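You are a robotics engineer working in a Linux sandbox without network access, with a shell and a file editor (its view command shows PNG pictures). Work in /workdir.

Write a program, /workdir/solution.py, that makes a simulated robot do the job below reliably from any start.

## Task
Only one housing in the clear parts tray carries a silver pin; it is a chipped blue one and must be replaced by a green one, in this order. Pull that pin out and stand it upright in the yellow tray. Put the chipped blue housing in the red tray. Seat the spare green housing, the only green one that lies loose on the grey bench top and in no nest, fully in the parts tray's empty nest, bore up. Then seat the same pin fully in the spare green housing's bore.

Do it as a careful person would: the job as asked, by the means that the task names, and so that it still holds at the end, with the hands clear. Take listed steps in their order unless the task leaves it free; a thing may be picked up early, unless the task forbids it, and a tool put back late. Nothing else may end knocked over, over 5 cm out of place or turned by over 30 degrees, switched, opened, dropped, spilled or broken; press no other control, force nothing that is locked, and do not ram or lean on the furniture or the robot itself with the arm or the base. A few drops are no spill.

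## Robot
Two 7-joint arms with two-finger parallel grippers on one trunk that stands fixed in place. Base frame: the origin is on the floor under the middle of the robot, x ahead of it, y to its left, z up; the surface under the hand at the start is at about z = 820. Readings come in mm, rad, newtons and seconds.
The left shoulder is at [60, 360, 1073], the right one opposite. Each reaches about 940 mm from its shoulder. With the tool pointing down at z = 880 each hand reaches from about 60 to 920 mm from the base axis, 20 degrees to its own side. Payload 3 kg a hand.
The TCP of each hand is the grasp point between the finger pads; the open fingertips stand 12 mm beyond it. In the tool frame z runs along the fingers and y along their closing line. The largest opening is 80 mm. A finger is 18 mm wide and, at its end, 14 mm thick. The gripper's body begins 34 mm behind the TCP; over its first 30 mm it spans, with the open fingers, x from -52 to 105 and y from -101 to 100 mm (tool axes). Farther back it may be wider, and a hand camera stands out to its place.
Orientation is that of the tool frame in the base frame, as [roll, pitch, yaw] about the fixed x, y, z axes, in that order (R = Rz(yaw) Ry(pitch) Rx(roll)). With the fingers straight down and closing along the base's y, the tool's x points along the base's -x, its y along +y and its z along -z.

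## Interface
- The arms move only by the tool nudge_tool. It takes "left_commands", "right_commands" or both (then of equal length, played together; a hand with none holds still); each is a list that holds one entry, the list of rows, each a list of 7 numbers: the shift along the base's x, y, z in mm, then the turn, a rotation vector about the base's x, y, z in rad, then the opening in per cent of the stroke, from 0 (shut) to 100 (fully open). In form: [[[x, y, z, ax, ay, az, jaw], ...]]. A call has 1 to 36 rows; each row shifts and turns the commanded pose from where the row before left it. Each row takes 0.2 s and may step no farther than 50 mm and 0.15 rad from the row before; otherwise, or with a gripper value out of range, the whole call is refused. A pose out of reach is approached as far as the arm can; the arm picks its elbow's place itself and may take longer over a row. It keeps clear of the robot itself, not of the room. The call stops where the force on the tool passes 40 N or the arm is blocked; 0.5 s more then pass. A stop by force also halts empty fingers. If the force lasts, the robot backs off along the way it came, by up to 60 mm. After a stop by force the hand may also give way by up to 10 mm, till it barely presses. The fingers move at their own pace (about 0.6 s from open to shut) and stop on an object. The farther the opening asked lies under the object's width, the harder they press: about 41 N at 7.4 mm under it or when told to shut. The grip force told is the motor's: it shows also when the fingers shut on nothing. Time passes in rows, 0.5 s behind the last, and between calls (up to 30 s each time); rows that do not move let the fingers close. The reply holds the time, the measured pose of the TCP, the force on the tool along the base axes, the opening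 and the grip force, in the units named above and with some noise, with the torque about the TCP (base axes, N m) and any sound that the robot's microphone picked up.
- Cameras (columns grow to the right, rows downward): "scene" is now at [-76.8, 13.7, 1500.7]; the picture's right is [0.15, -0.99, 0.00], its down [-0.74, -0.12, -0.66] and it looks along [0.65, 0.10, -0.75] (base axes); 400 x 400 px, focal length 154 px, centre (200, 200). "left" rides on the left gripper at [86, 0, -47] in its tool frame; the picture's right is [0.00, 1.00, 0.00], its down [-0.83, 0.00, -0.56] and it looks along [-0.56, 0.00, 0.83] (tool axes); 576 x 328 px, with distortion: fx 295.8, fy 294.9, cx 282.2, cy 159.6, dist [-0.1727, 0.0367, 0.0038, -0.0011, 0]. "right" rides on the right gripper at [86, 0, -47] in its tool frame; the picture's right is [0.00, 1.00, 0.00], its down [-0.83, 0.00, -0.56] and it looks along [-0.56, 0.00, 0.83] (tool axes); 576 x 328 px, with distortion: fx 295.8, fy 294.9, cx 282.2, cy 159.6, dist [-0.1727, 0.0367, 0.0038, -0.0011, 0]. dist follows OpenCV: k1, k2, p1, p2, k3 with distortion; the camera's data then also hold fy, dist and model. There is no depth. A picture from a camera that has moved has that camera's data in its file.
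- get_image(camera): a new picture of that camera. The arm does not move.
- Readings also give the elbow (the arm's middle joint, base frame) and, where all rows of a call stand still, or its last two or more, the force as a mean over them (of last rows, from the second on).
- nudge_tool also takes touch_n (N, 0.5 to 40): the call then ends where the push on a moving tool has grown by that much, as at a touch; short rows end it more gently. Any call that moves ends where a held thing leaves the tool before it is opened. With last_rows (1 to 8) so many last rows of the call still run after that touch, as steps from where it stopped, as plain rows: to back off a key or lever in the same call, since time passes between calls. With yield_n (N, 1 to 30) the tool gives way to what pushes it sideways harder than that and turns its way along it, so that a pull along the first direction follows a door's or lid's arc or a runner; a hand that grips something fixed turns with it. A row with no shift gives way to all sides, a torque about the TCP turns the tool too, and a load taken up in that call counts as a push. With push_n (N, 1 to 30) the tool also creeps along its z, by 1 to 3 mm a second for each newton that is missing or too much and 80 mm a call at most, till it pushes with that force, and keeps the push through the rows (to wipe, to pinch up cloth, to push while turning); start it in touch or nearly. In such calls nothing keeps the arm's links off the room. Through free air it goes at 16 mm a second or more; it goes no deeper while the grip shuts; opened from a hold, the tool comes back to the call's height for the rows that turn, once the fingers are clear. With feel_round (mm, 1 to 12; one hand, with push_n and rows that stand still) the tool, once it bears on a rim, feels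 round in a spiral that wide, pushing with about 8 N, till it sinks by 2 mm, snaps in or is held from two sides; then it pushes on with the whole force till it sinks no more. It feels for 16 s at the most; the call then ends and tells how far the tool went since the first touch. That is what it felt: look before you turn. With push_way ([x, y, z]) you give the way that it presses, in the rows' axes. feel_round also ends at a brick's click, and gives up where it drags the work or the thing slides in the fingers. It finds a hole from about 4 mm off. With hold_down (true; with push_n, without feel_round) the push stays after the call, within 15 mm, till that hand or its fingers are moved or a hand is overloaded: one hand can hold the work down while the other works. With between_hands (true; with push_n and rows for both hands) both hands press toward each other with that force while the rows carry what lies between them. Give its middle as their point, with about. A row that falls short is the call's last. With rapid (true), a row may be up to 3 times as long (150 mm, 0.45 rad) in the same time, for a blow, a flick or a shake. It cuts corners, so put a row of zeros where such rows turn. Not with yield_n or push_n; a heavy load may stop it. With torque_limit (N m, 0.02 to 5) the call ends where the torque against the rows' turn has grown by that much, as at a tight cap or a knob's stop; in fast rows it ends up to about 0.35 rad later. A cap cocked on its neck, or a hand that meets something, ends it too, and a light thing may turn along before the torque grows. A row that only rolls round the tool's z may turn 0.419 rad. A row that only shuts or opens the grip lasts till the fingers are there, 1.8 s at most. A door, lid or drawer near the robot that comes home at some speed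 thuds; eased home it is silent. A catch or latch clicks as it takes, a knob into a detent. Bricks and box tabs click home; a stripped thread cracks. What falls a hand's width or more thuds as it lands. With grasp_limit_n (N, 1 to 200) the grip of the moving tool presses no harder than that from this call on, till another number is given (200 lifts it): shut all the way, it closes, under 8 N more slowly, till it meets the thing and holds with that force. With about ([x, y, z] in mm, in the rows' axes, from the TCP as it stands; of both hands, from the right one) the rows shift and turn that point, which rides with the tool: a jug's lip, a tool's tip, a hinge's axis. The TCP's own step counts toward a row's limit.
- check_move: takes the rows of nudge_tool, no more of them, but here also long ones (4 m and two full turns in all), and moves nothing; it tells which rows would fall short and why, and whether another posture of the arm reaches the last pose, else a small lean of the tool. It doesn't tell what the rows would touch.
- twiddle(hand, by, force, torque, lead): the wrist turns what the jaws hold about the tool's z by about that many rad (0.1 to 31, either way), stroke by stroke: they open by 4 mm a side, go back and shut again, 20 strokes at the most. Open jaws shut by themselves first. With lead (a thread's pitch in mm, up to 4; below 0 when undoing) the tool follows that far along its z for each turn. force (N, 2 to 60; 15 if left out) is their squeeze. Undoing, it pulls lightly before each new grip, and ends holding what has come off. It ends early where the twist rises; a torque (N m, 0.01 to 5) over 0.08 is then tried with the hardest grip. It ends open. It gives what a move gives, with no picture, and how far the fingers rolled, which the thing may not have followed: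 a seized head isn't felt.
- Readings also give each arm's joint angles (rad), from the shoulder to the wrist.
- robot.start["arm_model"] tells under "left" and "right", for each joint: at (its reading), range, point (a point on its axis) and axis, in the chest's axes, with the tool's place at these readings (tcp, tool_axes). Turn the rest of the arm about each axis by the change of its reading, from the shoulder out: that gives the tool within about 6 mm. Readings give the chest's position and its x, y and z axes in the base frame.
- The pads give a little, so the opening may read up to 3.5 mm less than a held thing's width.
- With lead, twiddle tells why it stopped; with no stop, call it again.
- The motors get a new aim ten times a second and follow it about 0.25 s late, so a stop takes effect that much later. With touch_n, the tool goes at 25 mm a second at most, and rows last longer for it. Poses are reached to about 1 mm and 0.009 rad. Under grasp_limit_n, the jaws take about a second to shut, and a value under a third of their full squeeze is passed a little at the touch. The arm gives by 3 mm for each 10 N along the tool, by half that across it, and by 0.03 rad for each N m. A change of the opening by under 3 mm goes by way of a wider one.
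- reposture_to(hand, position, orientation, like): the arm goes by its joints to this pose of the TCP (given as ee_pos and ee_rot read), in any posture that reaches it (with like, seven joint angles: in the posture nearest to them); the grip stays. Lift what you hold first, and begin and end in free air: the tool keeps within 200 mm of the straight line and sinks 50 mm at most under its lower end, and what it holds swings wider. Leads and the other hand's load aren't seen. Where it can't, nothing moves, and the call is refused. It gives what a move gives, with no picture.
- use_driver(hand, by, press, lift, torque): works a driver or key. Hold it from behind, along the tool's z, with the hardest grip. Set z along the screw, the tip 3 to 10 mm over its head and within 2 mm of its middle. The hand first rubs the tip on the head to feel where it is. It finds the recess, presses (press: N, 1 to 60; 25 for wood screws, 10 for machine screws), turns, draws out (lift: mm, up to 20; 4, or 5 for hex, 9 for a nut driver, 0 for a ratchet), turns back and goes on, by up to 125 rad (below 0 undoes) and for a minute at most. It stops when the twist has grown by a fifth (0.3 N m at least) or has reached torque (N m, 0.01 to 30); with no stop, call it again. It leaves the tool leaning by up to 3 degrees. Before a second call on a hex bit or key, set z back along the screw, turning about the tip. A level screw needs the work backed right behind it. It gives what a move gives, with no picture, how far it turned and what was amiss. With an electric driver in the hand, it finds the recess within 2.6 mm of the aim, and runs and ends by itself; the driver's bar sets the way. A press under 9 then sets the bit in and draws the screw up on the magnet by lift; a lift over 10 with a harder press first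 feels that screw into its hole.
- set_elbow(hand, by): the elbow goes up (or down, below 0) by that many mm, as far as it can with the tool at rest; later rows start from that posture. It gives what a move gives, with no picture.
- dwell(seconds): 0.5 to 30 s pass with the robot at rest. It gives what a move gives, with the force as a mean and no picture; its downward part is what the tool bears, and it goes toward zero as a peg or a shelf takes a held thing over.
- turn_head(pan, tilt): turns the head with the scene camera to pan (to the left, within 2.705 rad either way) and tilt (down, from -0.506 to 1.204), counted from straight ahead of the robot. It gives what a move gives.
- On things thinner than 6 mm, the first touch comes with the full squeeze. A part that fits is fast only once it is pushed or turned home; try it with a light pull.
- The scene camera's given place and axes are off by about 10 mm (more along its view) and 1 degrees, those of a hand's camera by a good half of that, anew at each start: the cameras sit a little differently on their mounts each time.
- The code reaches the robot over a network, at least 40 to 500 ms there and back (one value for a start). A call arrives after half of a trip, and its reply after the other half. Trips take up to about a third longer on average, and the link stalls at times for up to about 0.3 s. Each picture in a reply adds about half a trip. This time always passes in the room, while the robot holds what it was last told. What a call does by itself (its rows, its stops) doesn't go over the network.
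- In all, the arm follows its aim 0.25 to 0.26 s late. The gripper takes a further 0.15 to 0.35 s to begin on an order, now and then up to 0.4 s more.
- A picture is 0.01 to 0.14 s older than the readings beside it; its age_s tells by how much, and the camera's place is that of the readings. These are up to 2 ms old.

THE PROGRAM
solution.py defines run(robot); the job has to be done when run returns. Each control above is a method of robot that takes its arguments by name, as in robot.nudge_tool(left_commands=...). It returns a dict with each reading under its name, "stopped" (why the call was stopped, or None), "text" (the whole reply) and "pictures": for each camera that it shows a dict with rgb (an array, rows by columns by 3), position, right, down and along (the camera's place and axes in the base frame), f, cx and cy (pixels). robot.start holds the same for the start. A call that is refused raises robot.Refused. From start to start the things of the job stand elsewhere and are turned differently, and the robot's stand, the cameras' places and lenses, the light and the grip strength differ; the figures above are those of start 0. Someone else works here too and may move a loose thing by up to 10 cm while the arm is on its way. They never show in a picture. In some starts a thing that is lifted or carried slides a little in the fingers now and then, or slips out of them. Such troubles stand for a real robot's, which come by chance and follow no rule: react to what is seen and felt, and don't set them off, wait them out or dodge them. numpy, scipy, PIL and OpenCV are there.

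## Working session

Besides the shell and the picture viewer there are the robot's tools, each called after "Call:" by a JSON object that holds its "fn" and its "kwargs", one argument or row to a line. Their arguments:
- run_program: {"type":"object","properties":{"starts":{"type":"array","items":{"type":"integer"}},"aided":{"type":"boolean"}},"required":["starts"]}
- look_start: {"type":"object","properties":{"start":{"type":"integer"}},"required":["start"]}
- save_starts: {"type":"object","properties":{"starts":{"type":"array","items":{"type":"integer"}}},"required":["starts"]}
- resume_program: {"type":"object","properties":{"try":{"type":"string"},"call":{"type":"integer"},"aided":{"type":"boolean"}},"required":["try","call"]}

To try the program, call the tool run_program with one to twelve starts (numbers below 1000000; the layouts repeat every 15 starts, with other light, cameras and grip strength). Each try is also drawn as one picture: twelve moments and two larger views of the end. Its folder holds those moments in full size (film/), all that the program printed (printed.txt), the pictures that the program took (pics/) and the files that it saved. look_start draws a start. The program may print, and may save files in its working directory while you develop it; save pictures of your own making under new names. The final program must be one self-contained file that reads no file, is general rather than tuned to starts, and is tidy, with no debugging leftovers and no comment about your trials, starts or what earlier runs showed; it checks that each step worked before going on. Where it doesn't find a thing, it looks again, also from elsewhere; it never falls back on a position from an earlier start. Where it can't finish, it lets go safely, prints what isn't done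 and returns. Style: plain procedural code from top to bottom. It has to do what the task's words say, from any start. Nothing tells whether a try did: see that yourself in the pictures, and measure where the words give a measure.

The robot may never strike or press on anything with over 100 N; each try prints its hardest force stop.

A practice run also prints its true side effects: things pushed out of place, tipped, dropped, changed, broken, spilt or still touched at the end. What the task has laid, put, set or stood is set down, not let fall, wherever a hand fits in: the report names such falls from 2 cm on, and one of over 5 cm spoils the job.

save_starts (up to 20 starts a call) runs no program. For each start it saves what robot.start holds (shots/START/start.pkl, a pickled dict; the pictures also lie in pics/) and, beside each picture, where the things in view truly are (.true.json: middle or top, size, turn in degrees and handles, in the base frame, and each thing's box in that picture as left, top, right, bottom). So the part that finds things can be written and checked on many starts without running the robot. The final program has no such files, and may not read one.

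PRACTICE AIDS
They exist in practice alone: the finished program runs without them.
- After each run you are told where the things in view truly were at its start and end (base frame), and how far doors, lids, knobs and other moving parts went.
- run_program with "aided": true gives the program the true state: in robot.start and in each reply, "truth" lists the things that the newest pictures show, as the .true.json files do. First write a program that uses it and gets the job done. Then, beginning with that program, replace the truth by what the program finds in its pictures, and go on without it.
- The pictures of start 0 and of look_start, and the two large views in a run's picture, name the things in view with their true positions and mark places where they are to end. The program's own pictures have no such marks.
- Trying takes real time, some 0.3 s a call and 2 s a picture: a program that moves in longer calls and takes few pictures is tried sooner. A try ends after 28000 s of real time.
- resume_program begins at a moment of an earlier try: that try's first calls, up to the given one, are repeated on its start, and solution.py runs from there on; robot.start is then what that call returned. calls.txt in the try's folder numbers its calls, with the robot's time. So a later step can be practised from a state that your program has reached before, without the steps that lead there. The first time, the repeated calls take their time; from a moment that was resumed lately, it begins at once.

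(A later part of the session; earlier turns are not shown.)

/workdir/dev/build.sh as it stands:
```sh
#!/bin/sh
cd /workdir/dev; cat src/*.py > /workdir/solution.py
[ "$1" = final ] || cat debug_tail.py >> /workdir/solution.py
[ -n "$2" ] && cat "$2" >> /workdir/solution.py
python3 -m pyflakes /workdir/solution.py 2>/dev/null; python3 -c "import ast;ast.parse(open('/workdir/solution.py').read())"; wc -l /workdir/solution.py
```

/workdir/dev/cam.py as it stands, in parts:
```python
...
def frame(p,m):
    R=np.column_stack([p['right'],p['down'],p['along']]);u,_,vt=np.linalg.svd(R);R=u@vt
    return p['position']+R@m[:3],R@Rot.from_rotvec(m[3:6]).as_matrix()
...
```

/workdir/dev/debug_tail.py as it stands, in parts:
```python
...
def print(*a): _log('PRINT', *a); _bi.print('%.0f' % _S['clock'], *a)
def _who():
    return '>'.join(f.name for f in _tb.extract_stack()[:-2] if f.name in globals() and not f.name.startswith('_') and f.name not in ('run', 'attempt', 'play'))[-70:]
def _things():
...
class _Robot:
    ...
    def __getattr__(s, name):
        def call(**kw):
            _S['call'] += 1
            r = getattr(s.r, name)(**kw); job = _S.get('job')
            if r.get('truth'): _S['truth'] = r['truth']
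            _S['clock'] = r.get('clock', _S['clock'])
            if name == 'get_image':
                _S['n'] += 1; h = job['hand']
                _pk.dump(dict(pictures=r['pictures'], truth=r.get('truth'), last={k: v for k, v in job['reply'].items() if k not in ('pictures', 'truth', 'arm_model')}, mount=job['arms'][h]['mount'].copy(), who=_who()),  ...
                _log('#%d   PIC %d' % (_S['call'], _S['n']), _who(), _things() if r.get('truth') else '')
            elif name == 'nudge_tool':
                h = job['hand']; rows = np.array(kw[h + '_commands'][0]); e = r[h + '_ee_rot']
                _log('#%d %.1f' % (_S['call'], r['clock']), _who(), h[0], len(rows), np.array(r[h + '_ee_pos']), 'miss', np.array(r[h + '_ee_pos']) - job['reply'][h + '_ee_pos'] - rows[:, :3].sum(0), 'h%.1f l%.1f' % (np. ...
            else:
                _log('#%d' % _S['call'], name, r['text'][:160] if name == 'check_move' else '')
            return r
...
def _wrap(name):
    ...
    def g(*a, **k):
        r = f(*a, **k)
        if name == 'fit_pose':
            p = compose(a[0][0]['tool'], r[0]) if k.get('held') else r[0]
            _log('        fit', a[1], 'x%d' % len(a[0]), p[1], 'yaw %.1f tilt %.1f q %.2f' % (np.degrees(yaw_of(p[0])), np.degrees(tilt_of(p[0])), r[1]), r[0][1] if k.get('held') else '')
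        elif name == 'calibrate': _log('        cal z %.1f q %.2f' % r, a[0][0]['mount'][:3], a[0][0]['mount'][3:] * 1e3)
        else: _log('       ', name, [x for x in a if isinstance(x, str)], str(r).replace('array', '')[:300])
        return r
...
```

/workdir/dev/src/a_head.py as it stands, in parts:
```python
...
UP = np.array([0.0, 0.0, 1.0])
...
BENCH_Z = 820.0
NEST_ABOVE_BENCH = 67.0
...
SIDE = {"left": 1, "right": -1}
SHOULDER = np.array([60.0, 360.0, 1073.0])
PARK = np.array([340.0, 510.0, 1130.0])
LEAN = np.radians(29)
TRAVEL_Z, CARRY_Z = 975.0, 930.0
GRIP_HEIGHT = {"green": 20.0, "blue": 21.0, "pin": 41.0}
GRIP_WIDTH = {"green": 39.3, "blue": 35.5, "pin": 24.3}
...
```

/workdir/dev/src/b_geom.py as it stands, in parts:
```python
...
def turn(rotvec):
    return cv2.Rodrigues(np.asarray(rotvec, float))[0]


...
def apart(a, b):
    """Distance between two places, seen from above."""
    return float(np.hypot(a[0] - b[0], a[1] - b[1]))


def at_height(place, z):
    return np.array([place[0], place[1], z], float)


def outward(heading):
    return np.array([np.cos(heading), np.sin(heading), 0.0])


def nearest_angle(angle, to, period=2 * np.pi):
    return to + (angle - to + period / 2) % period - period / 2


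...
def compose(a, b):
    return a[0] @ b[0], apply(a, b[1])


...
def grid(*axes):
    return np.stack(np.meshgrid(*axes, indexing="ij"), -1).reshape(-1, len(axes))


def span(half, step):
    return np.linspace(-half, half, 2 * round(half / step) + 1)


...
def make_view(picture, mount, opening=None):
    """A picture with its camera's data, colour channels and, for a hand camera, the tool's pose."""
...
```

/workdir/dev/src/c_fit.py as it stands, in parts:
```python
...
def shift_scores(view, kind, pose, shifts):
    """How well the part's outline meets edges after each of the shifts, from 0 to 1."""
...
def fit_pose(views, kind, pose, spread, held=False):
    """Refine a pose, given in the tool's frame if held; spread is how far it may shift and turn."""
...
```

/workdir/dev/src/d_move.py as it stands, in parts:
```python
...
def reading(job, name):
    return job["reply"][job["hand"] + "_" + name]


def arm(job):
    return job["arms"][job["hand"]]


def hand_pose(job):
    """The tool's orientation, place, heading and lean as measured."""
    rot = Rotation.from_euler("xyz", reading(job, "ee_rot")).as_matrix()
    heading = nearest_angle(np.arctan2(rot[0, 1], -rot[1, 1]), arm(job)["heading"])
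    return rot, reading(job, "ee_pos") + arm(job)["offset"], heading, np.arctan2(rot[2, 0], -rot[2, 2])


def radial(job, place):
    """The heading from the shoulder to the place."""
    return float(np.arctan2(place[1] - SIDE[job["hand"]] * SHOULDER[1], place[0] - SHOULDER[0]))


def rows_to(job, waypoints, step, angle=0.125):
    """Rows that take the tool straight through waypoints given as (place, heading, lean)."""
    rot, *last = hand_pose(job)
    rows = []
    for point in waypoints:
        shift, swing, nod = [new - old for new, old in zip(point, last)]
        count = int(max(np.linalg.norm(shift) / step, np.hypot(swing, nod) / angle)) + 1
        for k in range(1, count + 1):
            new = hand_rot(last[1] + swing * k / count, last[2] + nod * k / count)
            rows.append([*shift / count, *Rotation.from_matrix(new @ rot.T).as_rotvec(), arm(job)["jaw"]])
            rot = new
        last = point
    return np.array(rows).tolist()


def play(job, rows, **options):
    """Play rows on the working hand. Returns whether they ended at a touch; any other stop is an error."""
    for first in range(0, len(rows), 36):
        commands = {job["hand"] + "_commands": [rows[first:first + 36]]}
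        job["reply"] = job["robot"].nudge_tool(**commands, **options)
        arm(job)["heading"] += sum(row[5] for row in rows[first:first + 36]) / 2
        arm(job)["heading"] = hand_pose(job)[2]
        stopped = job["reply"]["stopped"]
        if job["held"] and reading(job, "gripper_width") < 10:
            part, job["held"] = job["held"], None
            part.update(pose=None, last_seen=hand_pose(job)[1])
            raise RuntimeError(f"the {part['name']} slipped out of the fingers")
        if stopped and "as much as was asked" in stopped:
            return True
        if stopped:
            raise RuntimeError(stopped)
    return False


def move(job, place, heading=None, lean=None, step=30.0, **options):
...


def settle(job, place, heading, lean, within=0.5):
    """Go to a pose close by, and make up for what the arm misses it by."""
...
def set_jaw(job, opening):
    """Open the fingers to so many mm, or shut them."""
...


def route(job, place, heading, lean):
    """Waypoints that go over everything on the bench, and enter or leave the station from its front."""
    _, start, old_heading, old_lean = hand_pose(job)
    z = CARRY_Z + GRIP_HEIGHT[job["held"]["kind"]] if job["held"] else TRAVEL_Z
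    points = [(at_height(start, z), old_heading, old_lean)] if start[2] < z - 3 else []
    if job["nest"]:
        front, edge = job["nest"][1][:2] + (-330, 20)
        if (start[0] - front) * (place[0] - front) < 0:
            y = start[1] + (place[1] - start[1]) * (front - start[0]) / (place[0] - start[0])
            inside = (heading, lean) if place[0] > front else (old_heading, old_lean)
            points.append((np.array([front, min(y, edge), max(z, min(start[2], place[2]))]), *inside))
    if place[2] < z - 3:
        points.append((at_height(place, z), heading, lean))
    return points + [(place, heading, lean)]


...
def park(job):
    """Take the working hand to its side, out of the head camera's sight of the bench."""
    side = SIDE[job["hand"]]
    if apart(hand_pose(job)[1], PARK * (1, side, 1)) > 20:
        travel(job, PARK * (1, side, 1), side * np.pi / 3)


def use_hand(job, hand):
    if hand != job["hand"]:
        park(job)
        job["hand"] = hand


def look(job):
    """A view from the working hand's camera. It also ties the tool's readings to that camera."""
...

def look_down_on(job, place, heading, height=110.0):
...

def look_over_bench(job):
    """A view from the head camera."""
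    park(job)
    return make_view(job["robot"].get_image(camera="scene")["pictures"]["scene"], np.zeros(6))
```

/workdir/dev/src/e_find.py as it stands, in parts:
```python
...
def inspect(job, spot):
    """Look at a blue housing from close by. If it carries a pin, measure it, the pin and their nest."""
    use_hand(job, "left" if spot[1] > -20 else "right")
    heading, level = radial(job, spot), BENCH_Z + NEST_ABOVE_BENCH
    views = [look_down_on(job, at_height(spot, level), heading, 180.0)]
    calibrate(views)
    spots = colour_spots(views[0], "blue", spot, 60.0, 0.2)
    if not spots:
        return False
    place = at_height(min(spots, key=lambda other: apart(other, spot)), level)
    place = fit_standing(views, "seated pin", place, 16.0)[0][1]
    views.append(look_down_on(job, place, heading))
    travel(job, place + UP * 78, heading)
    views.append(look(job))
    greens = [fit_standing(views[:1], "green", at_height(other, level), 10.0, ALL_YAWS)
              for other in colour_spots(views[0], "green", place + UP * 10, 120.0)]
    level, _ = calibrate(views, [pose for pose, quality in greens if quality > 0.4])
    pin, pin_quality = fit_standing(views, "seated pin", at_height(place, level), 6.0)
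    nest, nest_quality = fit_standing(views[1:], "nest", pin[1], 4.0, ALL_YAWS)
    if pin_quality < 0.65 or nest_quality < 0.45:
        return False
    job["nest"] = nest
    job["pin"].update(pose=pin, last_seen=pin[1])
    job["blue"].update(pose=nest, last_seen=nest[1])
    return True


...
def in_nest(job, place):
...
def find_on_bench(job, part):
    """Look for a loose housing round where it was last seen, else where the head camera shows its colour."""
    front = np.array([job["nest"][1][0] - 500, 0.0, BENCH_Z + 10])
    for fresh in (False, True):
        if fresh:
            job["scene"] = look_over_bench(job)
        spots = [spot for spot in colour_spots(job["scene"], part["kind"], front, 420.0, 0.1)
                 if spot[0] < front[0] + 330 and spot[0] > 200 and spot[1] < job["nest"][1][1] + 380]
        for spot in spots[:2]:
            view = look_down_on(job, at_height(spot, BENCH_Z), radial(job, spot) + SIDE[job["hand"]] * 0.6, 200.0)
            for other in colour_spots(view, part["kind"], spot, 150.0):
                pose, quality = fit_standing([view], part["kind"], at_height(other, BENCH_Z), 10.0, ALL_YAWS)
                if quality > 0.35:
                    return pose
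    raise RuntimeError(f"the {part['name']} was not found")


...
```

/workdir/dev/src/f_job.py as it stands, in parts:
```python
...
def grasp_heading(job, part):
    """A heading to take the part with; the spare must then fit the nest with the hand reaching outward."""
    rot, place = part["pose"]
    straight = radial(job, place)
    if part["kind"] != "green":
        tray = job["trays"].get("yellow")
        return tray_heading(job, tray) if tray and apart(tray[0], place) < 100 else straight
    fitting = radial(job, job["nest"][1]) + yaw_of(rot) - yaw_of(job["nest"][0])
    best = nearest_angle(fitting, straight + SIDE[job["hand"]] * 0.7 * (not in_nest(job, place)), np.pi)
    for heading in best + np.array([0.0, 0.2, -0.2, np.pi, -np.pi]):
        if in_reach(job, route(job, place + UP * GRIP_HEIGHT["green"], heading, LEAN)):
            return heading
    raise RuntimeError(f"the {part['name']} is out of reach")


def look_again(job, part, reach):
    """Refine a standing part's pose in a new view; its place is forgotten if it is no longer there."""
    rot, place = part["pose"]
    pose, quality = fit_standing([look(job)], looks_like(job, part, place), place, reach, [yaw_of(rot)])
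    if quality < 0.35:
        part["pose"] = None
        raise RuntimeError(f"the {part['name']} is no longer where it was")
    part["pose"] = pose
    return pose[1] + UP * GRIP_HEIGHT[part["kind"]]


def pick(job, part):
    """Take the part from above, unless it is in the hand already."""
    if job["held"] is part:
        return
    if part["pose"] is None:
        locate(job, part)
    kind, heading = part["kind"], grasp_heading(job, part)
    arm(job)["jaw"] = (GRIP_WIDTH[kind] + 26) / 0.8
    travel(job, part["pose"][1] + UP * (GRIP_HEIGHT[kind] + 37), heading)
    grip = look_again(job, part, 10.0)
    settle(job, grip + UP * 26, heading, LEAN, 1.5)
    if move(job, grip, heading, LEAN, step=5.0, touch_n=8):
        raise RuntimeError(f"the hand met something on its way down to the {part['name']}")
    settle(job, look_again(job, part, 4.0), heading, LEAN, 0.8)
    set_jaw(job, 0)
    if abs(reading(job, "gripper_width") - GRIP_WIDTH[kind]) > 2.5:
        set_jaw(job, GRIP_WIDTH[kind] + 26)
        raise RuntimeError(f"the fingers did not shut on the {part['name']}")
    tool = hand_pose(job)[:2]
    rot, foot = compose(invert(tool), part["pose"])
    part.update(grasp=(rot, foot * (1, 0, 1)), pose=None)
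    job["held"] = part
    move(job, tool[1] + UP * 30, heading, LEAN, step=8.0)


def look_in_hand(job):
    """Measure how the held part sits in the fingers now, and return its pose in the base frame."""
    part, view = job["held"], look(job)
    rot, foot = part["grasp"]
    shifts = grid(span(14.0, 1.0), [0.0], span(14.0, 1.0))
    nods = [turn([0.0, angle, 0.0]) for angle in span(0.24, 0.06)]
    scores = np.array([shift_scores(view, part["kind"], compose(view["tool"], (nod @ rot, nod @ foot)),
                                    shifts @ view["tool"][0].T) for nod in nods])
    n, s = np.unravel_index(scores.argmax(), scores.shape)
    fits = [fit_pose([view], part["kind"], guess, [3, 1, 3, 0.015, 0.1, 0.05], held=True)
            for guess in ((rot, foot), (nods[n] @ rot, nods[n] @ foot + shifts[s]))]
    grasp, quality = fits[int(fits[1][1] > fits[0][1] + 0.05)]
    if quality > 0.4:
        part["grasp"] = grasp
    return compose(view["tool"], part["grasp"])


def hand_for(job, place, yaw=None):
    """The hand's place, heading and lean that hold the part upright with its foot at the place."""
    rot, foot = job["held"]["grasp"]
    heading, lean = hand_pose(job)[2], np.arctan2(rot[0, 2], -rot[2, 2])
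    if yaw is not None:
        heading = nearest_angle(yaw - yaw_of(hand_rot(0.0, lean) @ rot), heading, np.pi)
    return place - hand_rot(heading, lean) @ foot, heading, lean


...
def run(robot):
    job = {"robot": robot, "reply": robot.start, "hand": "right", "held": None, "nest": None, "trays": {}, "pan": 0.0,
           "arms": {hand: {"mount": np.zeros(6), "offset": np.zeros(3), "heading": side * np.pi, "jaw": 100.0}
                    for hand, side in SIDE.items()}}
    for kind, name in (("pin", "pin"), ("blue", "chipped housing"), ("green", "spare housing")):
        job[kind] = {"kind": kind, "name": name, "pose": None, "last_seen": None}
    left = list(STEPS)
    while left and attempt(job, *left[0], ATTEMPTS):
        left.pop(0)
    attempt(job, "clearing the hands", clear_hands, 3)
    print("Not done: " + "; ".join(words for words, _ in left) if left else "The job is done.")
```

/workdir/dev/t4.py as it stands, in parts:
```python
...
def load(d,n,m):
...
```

```bash
cd /workdir/runs; grep -n "check_move" 007_start3/log.txt | cut -c1-250; python3 - <<'E'
import pickle,numpy as np
np.set_printoptions(precision=2,suppress=True,linewidth=200)
for n in (3,6,16,21,22,23,24,26,28,30):
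    r=pickle.load(open('007_start3/p%03d.pkl'%n,'rb'))['last'];print(n,r['right_ee_pos'],r['right_ee_rot'],r['right_joint angles'],r['right_elbow'])
s=pickle.load(open('../shots/3/start.pkl','rb'))
for h in('left','right'):
    m=s['arm_model'][h];print(h,type(m),m if not isinstance(m,dict) else [j['range'] for j in m['joints']] if 'joints' in m else m)
E
sed -n 93,99p 007_start3/log.txt | cut -c1-250; cat ../dev/kin.py | head -50
```

```text
93:#60 check_move right hand would fall short: row 1, 2 (row 1: the arm would meet the robot's body; short by 57.0 mm and 0.035 rad; another posture of the arm reaches the last p
94:#61 check_move right hand would fall short: row 1, 2 (row 1: the arm would meet the robot's body; short by 58.0 mm and 0.227 rad; another posture of the arm reaches the last p
95:#62 check_move right hand would fall short: row 1, 2 (row 1: the arm would meet the robot's body; short by 53.0 mm and 0.157 rad; another posture of the arm reaches the last p
96:#63 check_move right hand would fall short: row 1, 2, 3, 4, 5, 6, 7, 8 (row 1: the arm would meet the robot's body; short by 7.0 mm and 0.384 rad; another posture of the arm r
97:#64 check_move every row is in reach
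3 [826.6, -84.6, 995.7] [3.141, -0.513, 0.358] [0.356, 0.696, -0.016, 1.424, 0.031, 0.508, -3.175] [309.7, -267.5, 1263.7]
6 [869.7, -70.6, 928.1] [3.142, -0.504, 0.341] [0.363, 0.974, -0.031, 1.108, 0.038, 0.555, -3.157] [346.9, -254.7, 1183.0]
16 [580.5, -289.2, 976.3] [3.142, -0.511, -0.871] [0.602, 0.002, -0.393, 2.395, -0.798, 0.648, -1.436] [138.7, -346.0, 1388.0]
21 [314.3, -212.2, 1021.2] [-3.14, -0.501, -0.178] [1.524, -1.379, -0.777, 3.032, -1.265, 1.496, -1.468] [103.0, -659.7, 1191.3]
22 [351.7, -229.6, 876.9] [3.136, -0.511, 3.006] [1.702, -0.255, -1.433, 2.67, -0.03, 0.969, 0.492] [149.9, -417.8, 1382.1]
23 [350.2, -226.1, 840.0] [-3.14, -0.509, 3.0] [2.122, -0.274, -1.857, 2.672, -0.061, 0.859, 0.51] [186.5, -409.5, 1370.9]
24 [823.4, -83.7, 988.3] [-3.14, -0.51, 0.335] [2.751, -1.091, -1.997, 1.353, -1.267, 0.86, -2.566] [361.0, -404.0, 1188.4]
26 [868.6, -71.9, 930.0] [-3.14, -0.516, 0.281] [2.859, -1.587, -1.546, 1.051, -1.854, 1.129, -2.601] [385.1, -369.8, 1073.9]
28 [870.6, -75.4, 945.3] [-3.142, -0.517, 0.272] [2.857, -1.562, -1.543, 1.047, -1.834, 1.148, -2.601] [386.9, -368.1, 1077.8]
30 [828.9, -79.9, 987.1] [-3.14, -0.506, 0.333] [2.702, -1.463, -1.557, 1.306, -1.738, 1.18, -2.559] [378.5, -418.6, 1109.4]
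left <class 'dict'> {'at': [-0.49882, -0.44, -0.01972, 2.29057, -0.00873, 1.29119, -0.51417], 'range': [[-2.86234, 2.86234], [-1.72788, 1.72788], [-2.86234, 2.86234], [0.10472, 3.03687], [-2.86234, 2.86234], [-0.57596, 3.12414], [-3.64774, 2.07694]], 'point': [[60.0, 360.0, 0.0], [60.0, 360.0, 0.0], [-58.2, 295.6, 285.9], [6.6, 332.7, 321.0], [347.4, 526.1, 294.2], [347.4, 526.1, 294.2], [424.0, 569.4, 187.2]], 'axis': [[0.0, 0.0, -1.0], [-0.4783, 0.8782, 0.0], [0.374, 0.2037, -0.9048], [-0.4939, 0.8695, -0.0084], [-0.8368, -0.4727, 0.2762], [-0.4918, 0.8707, -0.0001], [0.0002, 0.0002, 1.0]], 'slides': [False, False, False, False, False, False, False], 'tcp': [424.0, 569.3, 87.2], 'tool_axes': [[-1.0, 0.0, 0.0002], [0.0, 1.0, -0.0002], [-0.0002, -0.0002, -1.0]]}
right <class 'dict'> {'at': [-0.11886, -0.18082, -0.01937, 2.16421, -0.00384, 1.1582, -0.13631], 'range': [[-2.86234, 2.86234], [-1.72788, 1.72788], [-2.86234, 2.86234], [0.10472, 3.03687], [-2.86234, 2.86234], [-0.57596, 3.12414], [-3.64774, 2.07694]], 'point': [[60.0, -360.0, 0.0], [60.0, -360.0, 0.0], [3.6, -353.3, 310.9], [84.0, -364.5, 325.7], [465.2, -417.0, 247.2], [465.2, -417.0, 247.2], [552.4, -429.0, 140.2]], 'axis': [[0.0, 0.0, 1.0], [0.1185, 0.993, 0.0], [-0.1785, 0.0213, 0.9837], [0.1373, 0.9905, 0.0035], [0.9076, -0.1244, -0.4011], [0.1358, 0.9907, 0.0], [0.0, 0.0, -1.0]], 'slides': [False, False, False, False, False, False, False], 'tcp': [552.4, -429.0, 40.2], 'tool_axes': [[-1.0, -0.0001, 0.0], [-0.0001, 1.0, 0.0], [0.0, 0.0, -1.0]]}
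#60 check_move right hand would fall short: row 1, 2 (row 1: the arm would meet the robot's body; short by 57.0 mm and 0.035 rad; another posture of the arm reaches the last p
#61 check_move right hand would fall short: row 1, 2 (row 1: the arm would meet the robot's body; short by 58.0 mm and 0.227 rad; another posture of the arm reaches the last p
#62 check_move right hand would fall short: row 1, 2 (row 1: the arm would meet the robot's body; short by 53.0 mm and 0.157 rad; another posture of the arm reaches the last p
#63 check_move right hand would fall short: row 1, 2, 3, 4, 5, 6, 7, 8 (row 1: the arm would meet the robot's body; short by 7.0 mm and 0.384 rad; another posture of the arm r
#64 check_move every row is in reach
#65 107.2 seat_green_in_nest>pick>travel r 28 [ 351.7 -229.6  876.9] miss [ 2.2 -1.8 -0.4] h172.2 l29.3 F [0.3, 0.4, 0.8] w 65.2  ['stops so far: 1, the hardest at 40 N']
#66   PIC 22 seat_green_in_nest>pick>look_again>look short[399, 2, 848] y-63.0 t0 chipp[594, -336, 835] y-159.0 t0 spare[350, -228, 830] y-118.0 t0
import numpy as np,pickle
from scipy.spatial.transform import Rotation as Rot
D=pickle.load(open('/workdir/shots/0/start.pkl','rb'))
CH=np.array([0,0,1073.])
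def rv(a,t):
    K=np.array([[0,-a[2],a[1]],[a[2],0,-a[0]],[-a[1],a[0],0]]);return np.eye(3)+np.sin(t)*K+(1-np.cos(t))*K@K
def fk(h,q):
    m=D['arm_model'][h];R=np.eye(3);t=np.zeros(3);P=[];A=[]
    for i in range(7):
        a=np.array(m['axis'][i]);a=a/np.linalg.norm(a);p=np.array(m['point'][i])
        P.append(R@p+t+CH);A.append(R@a)
        Ri=rv(a,q[i]-m['at'][i]);t=t+R@(p-Ri@p);R=R@Ri
    return R@m['tcp']+t+CH,R@np.array(m['tool_axes']).T,np.array(P),np.array(A)
def ik(h,p,R,q0,n=150):
    m=D['arm_model'][h];lo,hi=np.array(m['range']).T;q=np.array(q0,float)
    for _ in range(n):
        t,Rt,P,A=fk(h,q);e=np.r_[(p-t)/300,Rot.from_matrix(R@Rt.T).as_rotvec()]
        if np.abs(e).max()<1e-4:break
        J=np.vstack([np.cross(A,t-P).T/300,A.T])
        dq=J.T@np.linalg.solve(J@J.T+1e-3*np.eye(6),e);dq*=min(1,.2/np.abs(dq).max())
        q=np.clip(q+dq,lo,hi)
    return q,np.abs(e).max()<2e-3
def tool(psi,th):
    "camera side towards heading psi, fingers leaning th towards it"
    u=np.array([np.cos(psi),np.sin(psi),0]);z=np.array([0,0,1.])
    Z=np.sin(th)*u-np.cos(th)*z;X=np.cos(th)*u+np.sin(th)*z
    return np.column_stack([X,np.cross(Z,X),Z])
if __name__=='__main__':
    np.set_printoptions(precision=2,suppress=True,linewidth=150)
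    for h,y in (('left',179),('left',129),('left',79),('left',29),('left',-21),('right',-71),('right',-21)):
        sy=360 if h=='left' else -360
        rad=np.arctan2(y-sy,811)
        for th in (20,25,30,35):
            out=[]
            for d in (-30,-15,0,15,30):
                r=''
                for z in (910,980):
                    R=tool(rad+np.radians(d),np.radians(th));p=np.array([871,y,z])
                    q,ok=ik(h,p,R,[.2,.8,0,1.2,0,2,-2.9])
                    r+=('%.2f'%q[3] if ok else ' -- ')+'/'
                out.append(r)
            print(h,y,int(np.degrees(rad)),th,out)
    print(q)
```

```bash
cd /workdir/dev; python3 - <<'E'
import re
def sub(f,a,b,new):
    s=open(f).read();i=s.index(a);j=s.index(b,i) if b else len(s);open(f,'w').write(s[:i]+new+s[j:])
def rep(f,a,b):
    s=open(f).read();assert a in s,a;open(f,'w').write(s.replace(a,b))
rep('src/a_head.py','PARK = np.array([340.0, 510.0, 1130.0])','PARK = np.array([400.0, 540.0, 1130.0])\nELBOW_UP = [0.3, 0.3, 0.0, 2.1, 0.0, 0.5, -3.0]')
rep('src/a_head.py','{"green": 20.0, "blue": 21.0, "pin": 41.0}','{"green": 21.5, "blue": 23.0, "pin": 40.0}')
sub('src/d_move.py','def radial','def rows_to','''def shoulder(job):
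    return SHOULDER * (1, SIDE[job["hand"]], 1)


def radial(job, place):
    """The heading from the shoulder to the place."""
    return float(np.arctan2(*(place - shoulder(job))[1::-1]))


''')
rep('src/d_move.py','''        if stopped and "as much as was asked" in stopped:''','''        if stopped and ("as much as was asked" in stopped or "feel_round" in options):''')
sub('src/d_move.py','def route','def use_hand','''def hub(job, z):
    """The free place in front of the nest, where the hand can turn all the way round."""
    return at_height(job["station"] + (-360, -60, 0), z)


def route(job, place, heading, lean):
    """Waypoints over everything on the bench. Wide turns, and ways into or out of the station, go by the hub."""
    _, start, old_heading, old_lean = hand_pose(job)
    z = CARRY_Z + GRIP_HEIGHT[job["held"]["kind"]] if job["held"] else TRAVEL_Z
    points = [(at_height(start, z), old_heading, old_lean)] if start[2] < z - 3 else []
    if job["station"] is not None:
        via = hub(job, max(z, (start[2] + place[2]) / 2))
        if abs(heading - old_heading) > 2.0:
            points += [(via, old_heading, old_lean), (via, heading, lean)]
        elif (start[0] > via[0] + 15) != (place[0] > via[0] + 15):
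            points.append((via, heading, lean) if place[0] > start[0] else (via, old_heading, old_lean))
    if place[2] < z - 3:
        points.append((at_height(place, z), heading, lean))
    return points + [(place, heading, lean)]


def travel(job, place, heading, lean=LEAN):
    step = 30.0 if job["held"] else 45.0
    if apart(place, shoulder(job)) > 700 and np.abs(reading(job, "joint angles")[:5:2]).max() > 1.8:
        play(job, rows_to(job, route(job, hub(job, 1080.0), heading, lean), step))
        job["reply"] = job["robot"].reposture_to(hand=job["hand"], position=reading(job, "ee_pos"),
                                                 orientation=reading(job, "ee_rot"), like=ELBOW_UP)
    play(job, rows_to(job, route(job, place, heading, lean), step))


def in_reach(job, waypoints):
    rows = rows_to(job, waypoints, 150.0, 0.4)
    return "every row is in reach" in job["robot"].check_move(**{job["hand"] + "_commands": [rows]})["text"]


def park(job):
    """Take the working hand to its side, out of the head camera's sight of the bench."""
    side = SIDE[job["hand"]]
    if apart(hand_pose(job)[1], PARK * (1, side, 1)) > 20:
        travel(job, PARK * (1, side, 1), side * np.pi / 3, 0.0)


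''')
sub('src/d_move.py','def look_over_bench',None,'''def look_from_above(job, place, height):
    """A wide view of a place. Near the shoulder the hand stays farther out and looks back."""
    heading, beyond = radial(job, place), max(0.0, 540 - apart(place, shoulder(job)))
    lean = LEAN - min(np.arctan2(beyond, height + 80), 0.6)
    travel(job, place + UP * height + (0.6 * beyond - 45) * outward(heading), heading, lean)
    return look(job)


def look_over_bench(job):
    """A view from the head camera."""
    park(job)
    return make_view(job["robot"].get_image(camera="scene")["pictures"]["scene"], np.zeros(6))
''')
rep('src/e_find.py','''    heading, level = radial(job, spot), BENCH_Z + NEST_ABOVE_BENCH
    views = [look_down_on(job, at_height(spot, level), heading, 180.0)]''','''    job["station"], level = spot, BENCH_Z + NEST_ABOVE_BENCH
    views = [look_from_above(job, at_height(spot, level) - 20 * outward(radial(job, spot)), 180.0)]''')
rep('src/e_find.py','spot, 60.0, 0.2)','spot, 110.0, 0.2)')
rep('src/e_find.py','''    views.append(look_down_on(job, place, heading))''','''    heading = radial(job, place)
    views.append(look_down_on(job, place, heading))''')
rep('src/e_find.py','job["nest"] = nest','job["nest"], job["station"] = nest, nest[1]')
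rep('src/e_find.py','look_down_on(job, at_height(spot, BENCH_Z), radial(job, spot) + SIDE[job["hand"]] * 0.6, 200.0)','look_from_above(job, at_height(spot, BENCH_Z), 190.0)')
rep('src/f_job.py','"nest": None,','"nest": None, "station": None,')
sub('src/f_job.py','    best = nearest_angle(fitting','def look_again','''    side = SIDE[job["hand"]]
    best = nearest_angle(fitting, straight + side * 1.1 * (not in_nest(job, place)), np.pi)
    options = [best + side * turned + slack for slack in (0.0, 0.2, -0.2) for turned in (0.0, np.pi)]
    for heading in sorted(options, key=lambda option: apart(place - 100 * outward(option), shoulder(job)) < 330):
        if in_reach(job, route(job, place + UP * GRIP_HEIGHT["green"], heading, LEAN)):
            return heading
    raise RuntimeError(f"the {part['name']} is out of reach")


''')
sub('src/f_job.py','    arm(job)["jaw"] = (GRIP_WIDTH','    set_jaw(job, 0)','''    arm(job)["jaw"] = (GRIP_WIDTH[kind] + 13) / 0.8
    travel(job, part["pose"][1] + UP * (GRIP_HEIGHT[kind] + 40), heading)
    grip = look_again(job, part, 10.0)
    settle(job, grip + UP * 26, heading, LEAN, 1.5)
    if move(job, grip + UP * 7, heading, LEAN, step=5.0, touch_n=6):
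        raise RuntimeError(f"the hand met something on its way down to the {part['name']}")
    grip = look_again(job, part, 4.0)
    settle(job, grip + UP * 6, heading, LEAN, 0.8)
    move(job, grip, heading, LEAN, step=2.0, touch_n=3)
''')
sub('src/f_job.py','def look_in_hand','def hand_for','''def look_in_hand(job):
    """Measure how the held part sits in the fingers now, and return its pose in the base frame."""
    part, view = job["held"], look(job)
    kind, spread = part["kind"], [3, 1, 3, 0.015, 0.1, 0.05]
    grasp, quality = fit_pose([view], kind, part["grasp"], spread, held=True)
    if quality < 0.75:
        rot, foot = part["grasp"]
        shifts = grid(span(15.0, 1.5), [0.0], span(15.0, 1.5))
        nods = [turn([0.0, angle, 0.0]) for angle in span(0.21, 0.07)]
        guesses = [(nod @ rot @ turn(UP * yaw), nod @ foot)
                   for nod in nods for yaw in ([0.0] if kind == "pin" else span(0.6, 0.1))]
        scores = np.array([shift_scores(view, kind, compose(view["tool"], guess), shifts @ view["tool"][0].T)
                           for guess in guesses])
        for g in np.argsort(-scores.max(1))[:3]:
            other = fit_pose([view], kind, (guesses[g][0], guesses[g][1] + shifts[scores[g].argmax()]), spread, True)
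            if other[1] > quality + 0.03:
                grasp, quality = other
    if quality > 0.4:
        part["grasp"] = grasp
    return compose(view["tool"], part["grasp"])


''')
rep('debug_tail.py',"'w', r[h + '_gripper_width'], (r['stopped'] or '')[:90]","'w', r[h + '_gripper_width'], 'q', np.array(r[h + '_joint angles']), (r['stopped'] or '')[:110].replace('the force on the tool changed by as much as was asked', 'TOUCH')[15:60]")
rep('debug_tail.py',"'clock', 'stopped'))]","'clock', 'stop'))]")
rep('debug_tail.py',"if k.get('held') else r[0]","if k.get('held') or len(a) > 4 else r[0]")
rep('debug_tail.py',"not in ('run', 'attempt', 'play'))[-70:]","not in ('run', 'attempt', 'play', 'look', 'put_in_tray'))[-44:]")
E
./build.sh
cat > res.py <<'E'
import sys,glob,re
for d in sorted(glob.glob(f'/workdir/runs/{sys.argv[1]}_*'),key=lambda s:int(re.search(r'start(\d+)',s).group(1))):
    L=open(d+'/log.txt').read().split('\n')
    print(d.split('/')[-1],'pics',sum('PIC' in l for l in L),'feel',sum('first touch' in l for l in L),'repost',sum('reposture' in l for l in L),[l.split('short[')[1] for l in L if 'short[' in l][-1:])
    for l in L:
        if l.startswith('PRINT') or 'Error' in l:print('    ',l[6:150])
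E
```

```text
948 /workdir/solution.py
```

Call:
{"fn": "run_program", "kwargs": {
  "starts": [0,3,9,10,11],
  "aided": true
}}

```text
start 0: the program ran to its end; ended at 502 s after 295 calls; force stops 1, the hardest at 42 N; side effects: none; picture: runs/008_start0/film.png
truly, at the start (base frame, mm): short aluminium pin middle [871.0, 129.0, 911.0], turned -90.0 degrees; hold tray top [453.0, 167.0, 823.0], turned -88.0 degrees; chipped bearing housing middle [871.0, 129.0, 898.0], turned -90.0 degrees; reject tray middle [590.0, -135.0, 837.0], turned -90.0 degrees; spare bearing housing middle [277.0, 145.0, 830.0], turned -66.0 degrees; middle left green nest top [871.0, 129.0, 887.0], turned -90.0 degrees; bore top [277.0, 145.0, 820.0], turned -46.0 degrees; inspect button middle [555.0, 262.0, 880.0], slid to -0.0 (shut 0.0, open 4.0); recipe dial middle [555.0, 317.0, 880.0], turned to -45.0 degrees (shut -45.0, open 45.0); beacon switch middle [555.0, 372.0, 880.0], turned to 90.0 degrees (shut 0.0, open 90.0); bearing housing middle [772.0, -136.0, 898.0], turned -91.0 degrees; camera switch middle [555.0, 425.0, 880.0], turned to 90.0 degrees (shut 0.0, open 90.0); bearing housing middle [772.0, -218.0, 898.0], turned -90.0 degrees; aluminium pin middle [637.0, -249.0, 853.0], turned -90.0 degrees; aluminium pin middle [533.0, -249.0, 853.0], turned -90.0 degrees; bearing housing middle [772.0, -31.0, 897.0], turned -90.0 degrees
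truly, at the end (base frame, mm): short aluminium pin middle [375.0, -23.0, 844.0], turned -113.0 degrees; hold tray top [453.0, 167.0, 823.0], turned -88.0 degrees; chipped bearing housing middle [594.0, -137.0, 835.0], turned -127.0 degrees; reject tray middle [590.0, -135.0, 837.0], turned -90.0 degrees; spare bearing housing middle [869.0, 131.0, 897.0], turned 90.0 degrees; middle left green nest top [871.0, 129.0, 887.0], turned -90.0 degrees; bore top [869.0, 131.0, 887.0], turned 110.0 degrees; camera data plug middle [540.0, -483.0, 877.0], turned 90.0 degrees; laptop power plug middle [540.0, -397.0, 865.0], turned 90.0 degrees; laptop middle [719.0, -717.0, 973.0], turned -122.0 degrees; aluminium pin middle [585.0, -301.0, 853.0], turned -90.0 degrees; aluminium pin middle [533.0, -249.0, 853.0], turned -90.0 degrees; pin block middle [585.0, -275.0, 832.0], turned 0.0 degrees
truly, parts that move: inspect button slides from 0 (shut) to 4 (open) mm: -0 at the start, -0 to -0 on the way, -0 at the end; recipe dial turns from -45 (shut) to 45 (open) degrees: -45 at the start, -45 to -45 on the way, -45 at the end; beacon switch turns from 0 (shut) to 90 (open) degrees: 90 at the start, 90 to 90 on the way, 90 at the end; camera switch turns from 0 (shut) to 90 (open) degrees: 90 at the start, 90 to 90 on the way, 90 at the end
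95 seating the spare housing in the nest: the spare housing is no longer where it was
258 seating the pin in the spare housing: the pin does not go all the way down
327 seating the pin in the spare housing: stopped in row 1 (left hand): the force on the tool passed its limit at 42 N (the readings are from after the stop); the commanded pose is now the measured one
392 seating the pin in the spare housing: the hand does not reach its place
446 seating the pin in the spare housing: the pin does not go all the way down
485 seating the pin in the spare housing: the hand does not reach its place
502 Not done: seating the pin in the spare housing

start 3: the program ran to its end; ended at 451 s after 269 calls; force stops 1, the hardest at 41 N; side effects: none; picture: runs/008_start3/film.png
truly, at the start (base frame, mm): short aluminium pin middle [871.0, -71.0, 911.0], turned -90.0 degrees; hold tray top [400.0, 3.0, 822.0], turned -164.0 degrees; chipped bearing housing middle [871.0, -71.0, 898.0], turned -90.0 degrees; reject tray middle [590.0, -335.0, 837.0], turned -90.0 degrees; spare bearing housing middle [350.0, -228.0, 830.0], turned -118.0 degrees; middle left green nest top [871.0, -71.0, 887.0], turned -90.0 degrees; bore top [350.0, -228.0, 820.0], turned -98.0 degrees; aluminium pin middle [533.0, -449.0, 853.0], turned -90.0 degrees; aluminium pin middle [585.0, -501.0, 853.0], turned -90.0 degrees; aluminium pin middle [637.0, -449.0, 853.0], turned -90.0 degrees; pin block middle [585.0, -475.0, 832.0], turned 0.0 degrees; laptop power plug middle [540.0, -597.0, 865.0], turned 90.0 degrees; bearing housing middle [772.0, -418.0, 898.0], turned -90.0 degrees; bearing housing middle [772.0, -498.0, 898.0], turned -90.0 degrees; bearing housing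 middle [772.0, -336.0, 898.0], turned -91.0 degrees; camera data plug middle [540.0, -683.0, 877.0], turned 90.0 degrees
truly, at the end (base frame, mm): short aluminium pin middle [373.0, -221.0, 844.0], turned -94.0 degrees; hold tray top [400.0, 3.0, 822.0], turned -164.0 degrees; chipped bearing housing middle [593.0, -335.0, 835.0], turned -158.0 degrees; reject tray middle [590.0, -335.0, 837.0], turned -90.0 degrees; spare bearing housing middle [872.0, -69.0, 897.0], turned 90.0 degrees; middle left green nest top [871.0, -71.0, 887.0], turned -90.0 degrees; bore top [872.0, -69.0, 887.0], turned 110.0 degrees; aluminium pin middle [533.0, -449.0, 853.0], turned -90.0 degrees; pass tray middle [590.0, -195.0, 837.0], turned -90.0 degrees; pin block middle [585.0, -475.0, 832.0], turned 0.0 degrees; hold tray middle [400.0, 3.0, 837.0], turned -164.0 degrees; laptop power plug middle [540.0, -597.0, 865.0], turned 90.0 degrees; bearing housing middle [772.0, -336.0, 898.0], turned -91.0 degrees; bearing housing middle [772.0, -231.0, 897.0], turned -90.0 degrees; bearing housing middle [772.0, -418.0, 898.0], turned -90.0 degrees; camera switch middle [555.0, 225.0, 880.0], turned to 90.0 degrees (shut 0.0, open 90.0)
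truly, parts that move: camera switch turns from 0 (shut) to 90 (open) degrees: 90 at the start, 90 to 90 on the way, 90 at the end; recipe dial turns from -45 (shut) to 45 (open) degrees: -45 at the start, -45 to -45 on the way, -45 at the end; beacon switch turns from 0 (shut) to 90 (open) degrees: 90 at the start, 90 to 90 on the way, 90 at the end
205 seating the pin in the spare housing: the hand does not reach its place
293 seating the pin in the spare housing: the pin does not go all the way down
355 seating the pin in the spare housing: the pin does not go all the way down
422 seating the pin in the spare housing: the pin does not go all the way down
435 seating the pin in the spare housing: stopped in row 1 (right hand): the force on the tool passed its limit at 41 N (the readings are from after the stop); the commanded pose is now the measured one
451 Not done: seating the pin in the spare housing

start 9: the program ran to its end; ended at 149 s after 107 calls; force stops 0; side effects: none; picture: runs/008_start9/film.png
truly, at the start (base frame, mm): short aluminium pin middle [871.0, 29.0, 911.0], turned -90.0 degrees; hold tray top [590.0, 45.0, 822.0], turned -90.0 degrees; chipped bearing housing middle [871.0, 29.0, 898.0], turned -90.0 degrees; reject tray middle [590.0, -235.0, 837.0], turned -90.0 degrees; spare bearing housing middle [246.0, 97.0, 830.0], turned 19.0 degrees; middle left green nest top [871.0, 29.0, 887.0], turned -90.0 degrees; bore top [246.0, 97.0, 820.0], turned 39.0 degrees; camera switch middle [555.0, 325.0, 880.0], turned to 90.0 degrees (shut 0.0, open 90.0); beacon switch middle [555.0, 272.0, 880.0], turned to 90.0 degrees (shut 0.0, open 90.0); recipe dial middle [555.0, 217.0, 880.0], turned to -45.0 degrees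 (shut -45.0, open 45.0); inspect button middle [555.0, 162.0, 880.0], slid to -0.0 (shut 0.0, open 4.0); aluminium pin middle [533.0, -349.0, 853.0], turned -90.0 degrees; aluminium pin middle [637.0, -349.0, 853.0], turned -90.0 degrees; aluminium pin middle [585.0, -401.0, 853.0], turned -90.0 degrees; bearing housing middle [772.0, -236.0, 898.0], turned -91.0 degrees; pin block middle [585.0, -375.0, 832.0], turned 0.0 degrees
truly, at the end (base frame, mm): short aluminium pin middle [584.0, 30.0, 837.0], turned -40.0 degrees; hold tray top [590.0, 45.0, 822.0], turned -90.0 degrees; chipped bearing housing middle [592.0, -237.0, 835.0], turned -120.0 degrees; reject tray middle [590.0, -235.0, 837.0], turned -90.0 degrees; spare bearing housing middle [870.0, 29.0, 897.0], turned -90.0 degrees; middle left green nest top [871.0, 29.0, 887.0], turned -90.0 degrees; bore top [870.0, 29.0, 887.0], turned -70.0 degrees; camera data plug middle [540.0, -583.0, 877.0], turned 90.0 degrees; laptop power plug middle [540.0, -497.0, 865.0], turned 90.0 degrees; aluminium pin middle [585.0, -401.0, 853.0], turned -90.0 degrees; aluminium pin middle [533.0, -349.0, 853.0], turned -90.0 degrees; camera switch middle [555.0, 325.0, 880.0], turned to 90.0 degrees (shut 0.0, open 90.0); pin block middle [585.0, -375.0, 832.0], turned 0.0 degrees; beacon switch middle [555.0, 272.0, 880.0], turned to 90.0 degrees (shut 0.0, open 90.0); aluminium pin middle [637.0, -349.0, 853.0], turned -90.0 degrees
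truly, parts that move: camera switch turns from 0 (shut) to 90 (open) degrees: 90 at the start, 90 to 90 on the way, 90 at the end; beacon switch turns from 0 (shut) to 90 (open) degrees: 90 at the start, 90 to 90 on the way, 90 at the end; recipe dial turns from -45 (shut) to 45 (open) degrees: -45 at the start, -45 to -45 on the way, -45 at the end; inspect button slides from 0 (shut) to 4 (open) mm: -0 at the start, -0 to -0 on the way, -0 at the end
143 seating the pin in the spare housing: the pin slipped out of the fingers
148 seating the pin in the spare housing: the pin was not found
148 seating the pin in the spare housing: the pin was not found
148 seating the pin in the spare housing: the pin was not found
148 seating the pin in the spare housing: the pin was not found
148 Not done: seating the pin in the spare housing

start 10: the program ran to its end; ended at 138 s after 74 calls; force stops 0; side effects: none; picture: runs/008_start10/film.png
truly, at the start (base frame, mm): short aluminium pin middle [871.0, 129.0, 911.0], turned -90.0 degrees; hold tray top [590.0, 145.0, 822.0], turned -90.0 degrees; chipped bearing housing middle [871.0, 129.0, 898.0], turned -90.0 degrees; reject tray middle [590.0, -135.0, 837.0], turned -90.0 degrees; spare bearing housing middle [280.0, 219.0, 830.0], turned 127.0 degrees; middle left green nest top [871.0, 129.0, 887.0], turned -90.0 degrees; bore top [280.0, 219.0, 820.0], turned 147.0 degrees; camera switch middle [555.0, 425.0, 880.0], turned to 90.0 degrees (shut 0.0, open 90.0); beacon switch middle [555.0, 372.0, 880.0], turned to 90.0 degrees (shut 0.0, open 90.0); recipe dial middle [555.0, 317.0, 880.0], turned to -45.0 degrees (shut -45.0, open 45.0); inspect button middle [555.0, 262.0,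 880.0], slid to -0.0 (shut 0.0, open 4.0); bearing housing middle [772.0, -136.0, 898.0], turned -91.0 degrees; bearing housing middle [772.0, -31.0, 897.0], turned -90.0 degrees; bearing housing middle [772.0, -218.0, 898.0], turned -90.0 degrees; bearing housing middle [772.0, 48.0, 897.0], turned -90.0 degrees; aluminium pin middle [637.0, -249.0, 853.0], turned -90.0 degrees
truly, at the end (base frame, mm): short aluminium pin middle [589.0, 143.0, 848.0], turned -123.0 degrees; hold tray top [590.0, 145.0, 822.0], turned -90.0 degrees; chipped bearing housing middle [594.0, -135.0, 835.0], turned -126.0 degrees; reject tray middle [590.0, -135.0, 837.0], turned -90.0 degrees; spare bearing housing middle [275.0, 215.0, 830.0], turned 131.0 degrees; middle left green nest top [871.0, 129.0, 887.0], turned -90.0 degrees; bore top [275.0, 215.0, 820.0], turned 151.0 degrees; camera data plug middle [540.0, -483.0, 877.0], turned 90.0 degrees; camera switch middle [555.0, 425.0, 880.0], turned to 90.0 degrees (shut 0.0, open 90.0); laptop power plug middle [540.0, -397.0, 865.0], turned 90.0 degrees; laptop middle [719.0, -717.0, 973.0], turned -122.0 degrees; aluminium pin middle [585.0, -301.0, 853.0], turned -90.0 degrees; aluminium pin middle [533.0, -249.0, 853.0], turned -90.0 degrees; pin block middle [585.0, -275.0, 832.0], turned 0.0 degrees
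truly, parts that move: camera switch turns from 0 (shut) to 90 (open) degrees: 90 at the start, 90 to 90 on the way, 90 at the end; beacon switch turns from 0 (shut) to 90 (open) degrees: 90 at the start, 90 to 90 on the way, 90 at the end; recipe dial turns from -45 (shut) to 45 (open) degrees: -45 at the start, -45 to -45 on the way, -45 at the end; inspect button slides from 0 (shut) to 4 (open) mm: -0 at the start, -0 to -0 on the way, -0 at the end
126 seating the spare housing in the nest: the spare housing slipped out of the fingers
136 seating the spare housing in the nest: the spare housing was not found
136 seating the spare housing in the nest: the spare housing was not found
136 seating the spare housing in the nest: the spare housing was not found
136 seating the spare housing in the nest: the spare housing was not found
136 Not done: seating the spare housing in the nest; seating the pin in the spare housing

start 11: the program ran to its end; ended at 347 s after 234 calls; force stops 0; side effects: none; picture: runs/008_start11/film.png
truly, at the start (base frame, mm): short aluminium pin middle [871.0, 179.0, 911.0], turned -90.0 degrees; hold tray top [590.0, 195.0, 822.0], turned -90.0 degrees; chipped bearing housing middle [871.0, 179.0, 898.0], turned -90.0 degrees; reject tray middle [590.0, -85.0, 837.0], turned -90.0 degrees; spare bearing housing middle [339.0, -149.0, 830.0], turned 53.0 degrees; middle left green nest top [871.0, 179.0, 887.0], turned -90.0 degrees; bore top [339.0, -149.0, 820.0], turned 73.0 degrees; inspect button middle [555.0, 312.0, 880.0], slid to -0.0 (shut 0.0, open 4.0); recipe dial middle [555.0, 367.0, 880.0], turned to -45.0 degrees (shut -45.0, open 45.0); beacon switch middle [555.0, 422.0, 880.0],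 turned to 90.0 degrees (shut 0.0, open 90.0); aluminium pin middle [637.0, -199.0, 853.0], turned -90.0 degrees; aluminium pin middle [585.0, -251.0, 853.0], turned -90.0 degrees; aluminium pin middle [533.0, -199.0, 853.0], turned -90.0 degrees; bearing housing middle [772.0, -168.0, 898.0], turned -90.0 degrees; bearing housing middle [772.0, -248.0, 898.0], turned -90.0 degrees; camera switch middle [555.0, 475.0, 880.0], turned to 90.0 degrees (shut 0.0, open 90.0)
truly, at the end (base frame, mm): short aluminium pin middle [373.0, 27.0, 844.0], turned -125.0 degrees; hold tray top [590.0, 195.0, 822.0], turned -90.0 degrees; chipped bearing housing middle [592.0, -88.0, 835.0], turned -128.0 degrees; reject tray middle [590.0, -85.0, 837.0], turned -90.0 degrees; spare bearing housing middle [883.0, 177.0, 899.0], turned 90.0 degrees; middle left green nest top [871.0, 179.0, 887.0], turned -90.0 degrees; bore top [884.0, 177.0, 889.0], turned 110.0 degrees; camera switch middle [555.0, 475.0, 880.0], turned to 90.0 degrees (shut 0.0, open 90.0); camera data plug middle [540.0, -433.0, 877.0], turned 90.0 degrees; laptop power plug middle [540.0, -347.0, 865.0], turned 90.0 degrees; laptop middle [719.0, -667.0, 973.0], turned -122.0 degrees; aluminium pin middle [585.0, -251.0, 853.0], turned -90.0 degrees
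truly, parts that move: inspect button slides from 0 (shut) to 4 (open) mm: -0 at the start, -0 to -0 on the way, -0 at the end; recipe dial turns from -45 (shut) to 45 (open) degrees: -45 at the start, -45 to -45 on the way, -45 at the end; beacon switch turns from 0 (shut) to 90 (open) degrees: 90 at the start, 90 to 90 on the way, 90 at the end; camera switch turns from 0 (shut) to 90 (open) degrees: 90 at the start, 90 to 90 on the way, 90 at the end
197 seating the pin in the spare housing: the pin does not go all the way down
276 seating the pin in the spare housing: the pin does not go all the way down
328 seating the pin in the spare housing: the pin does not go all the way down
329 seating the pin in the spare housing: the nest is not as it should be
331 seating the pin in the spare housing: the nest is not as it should be
347 Not done: seating the pin in the spare housing
```

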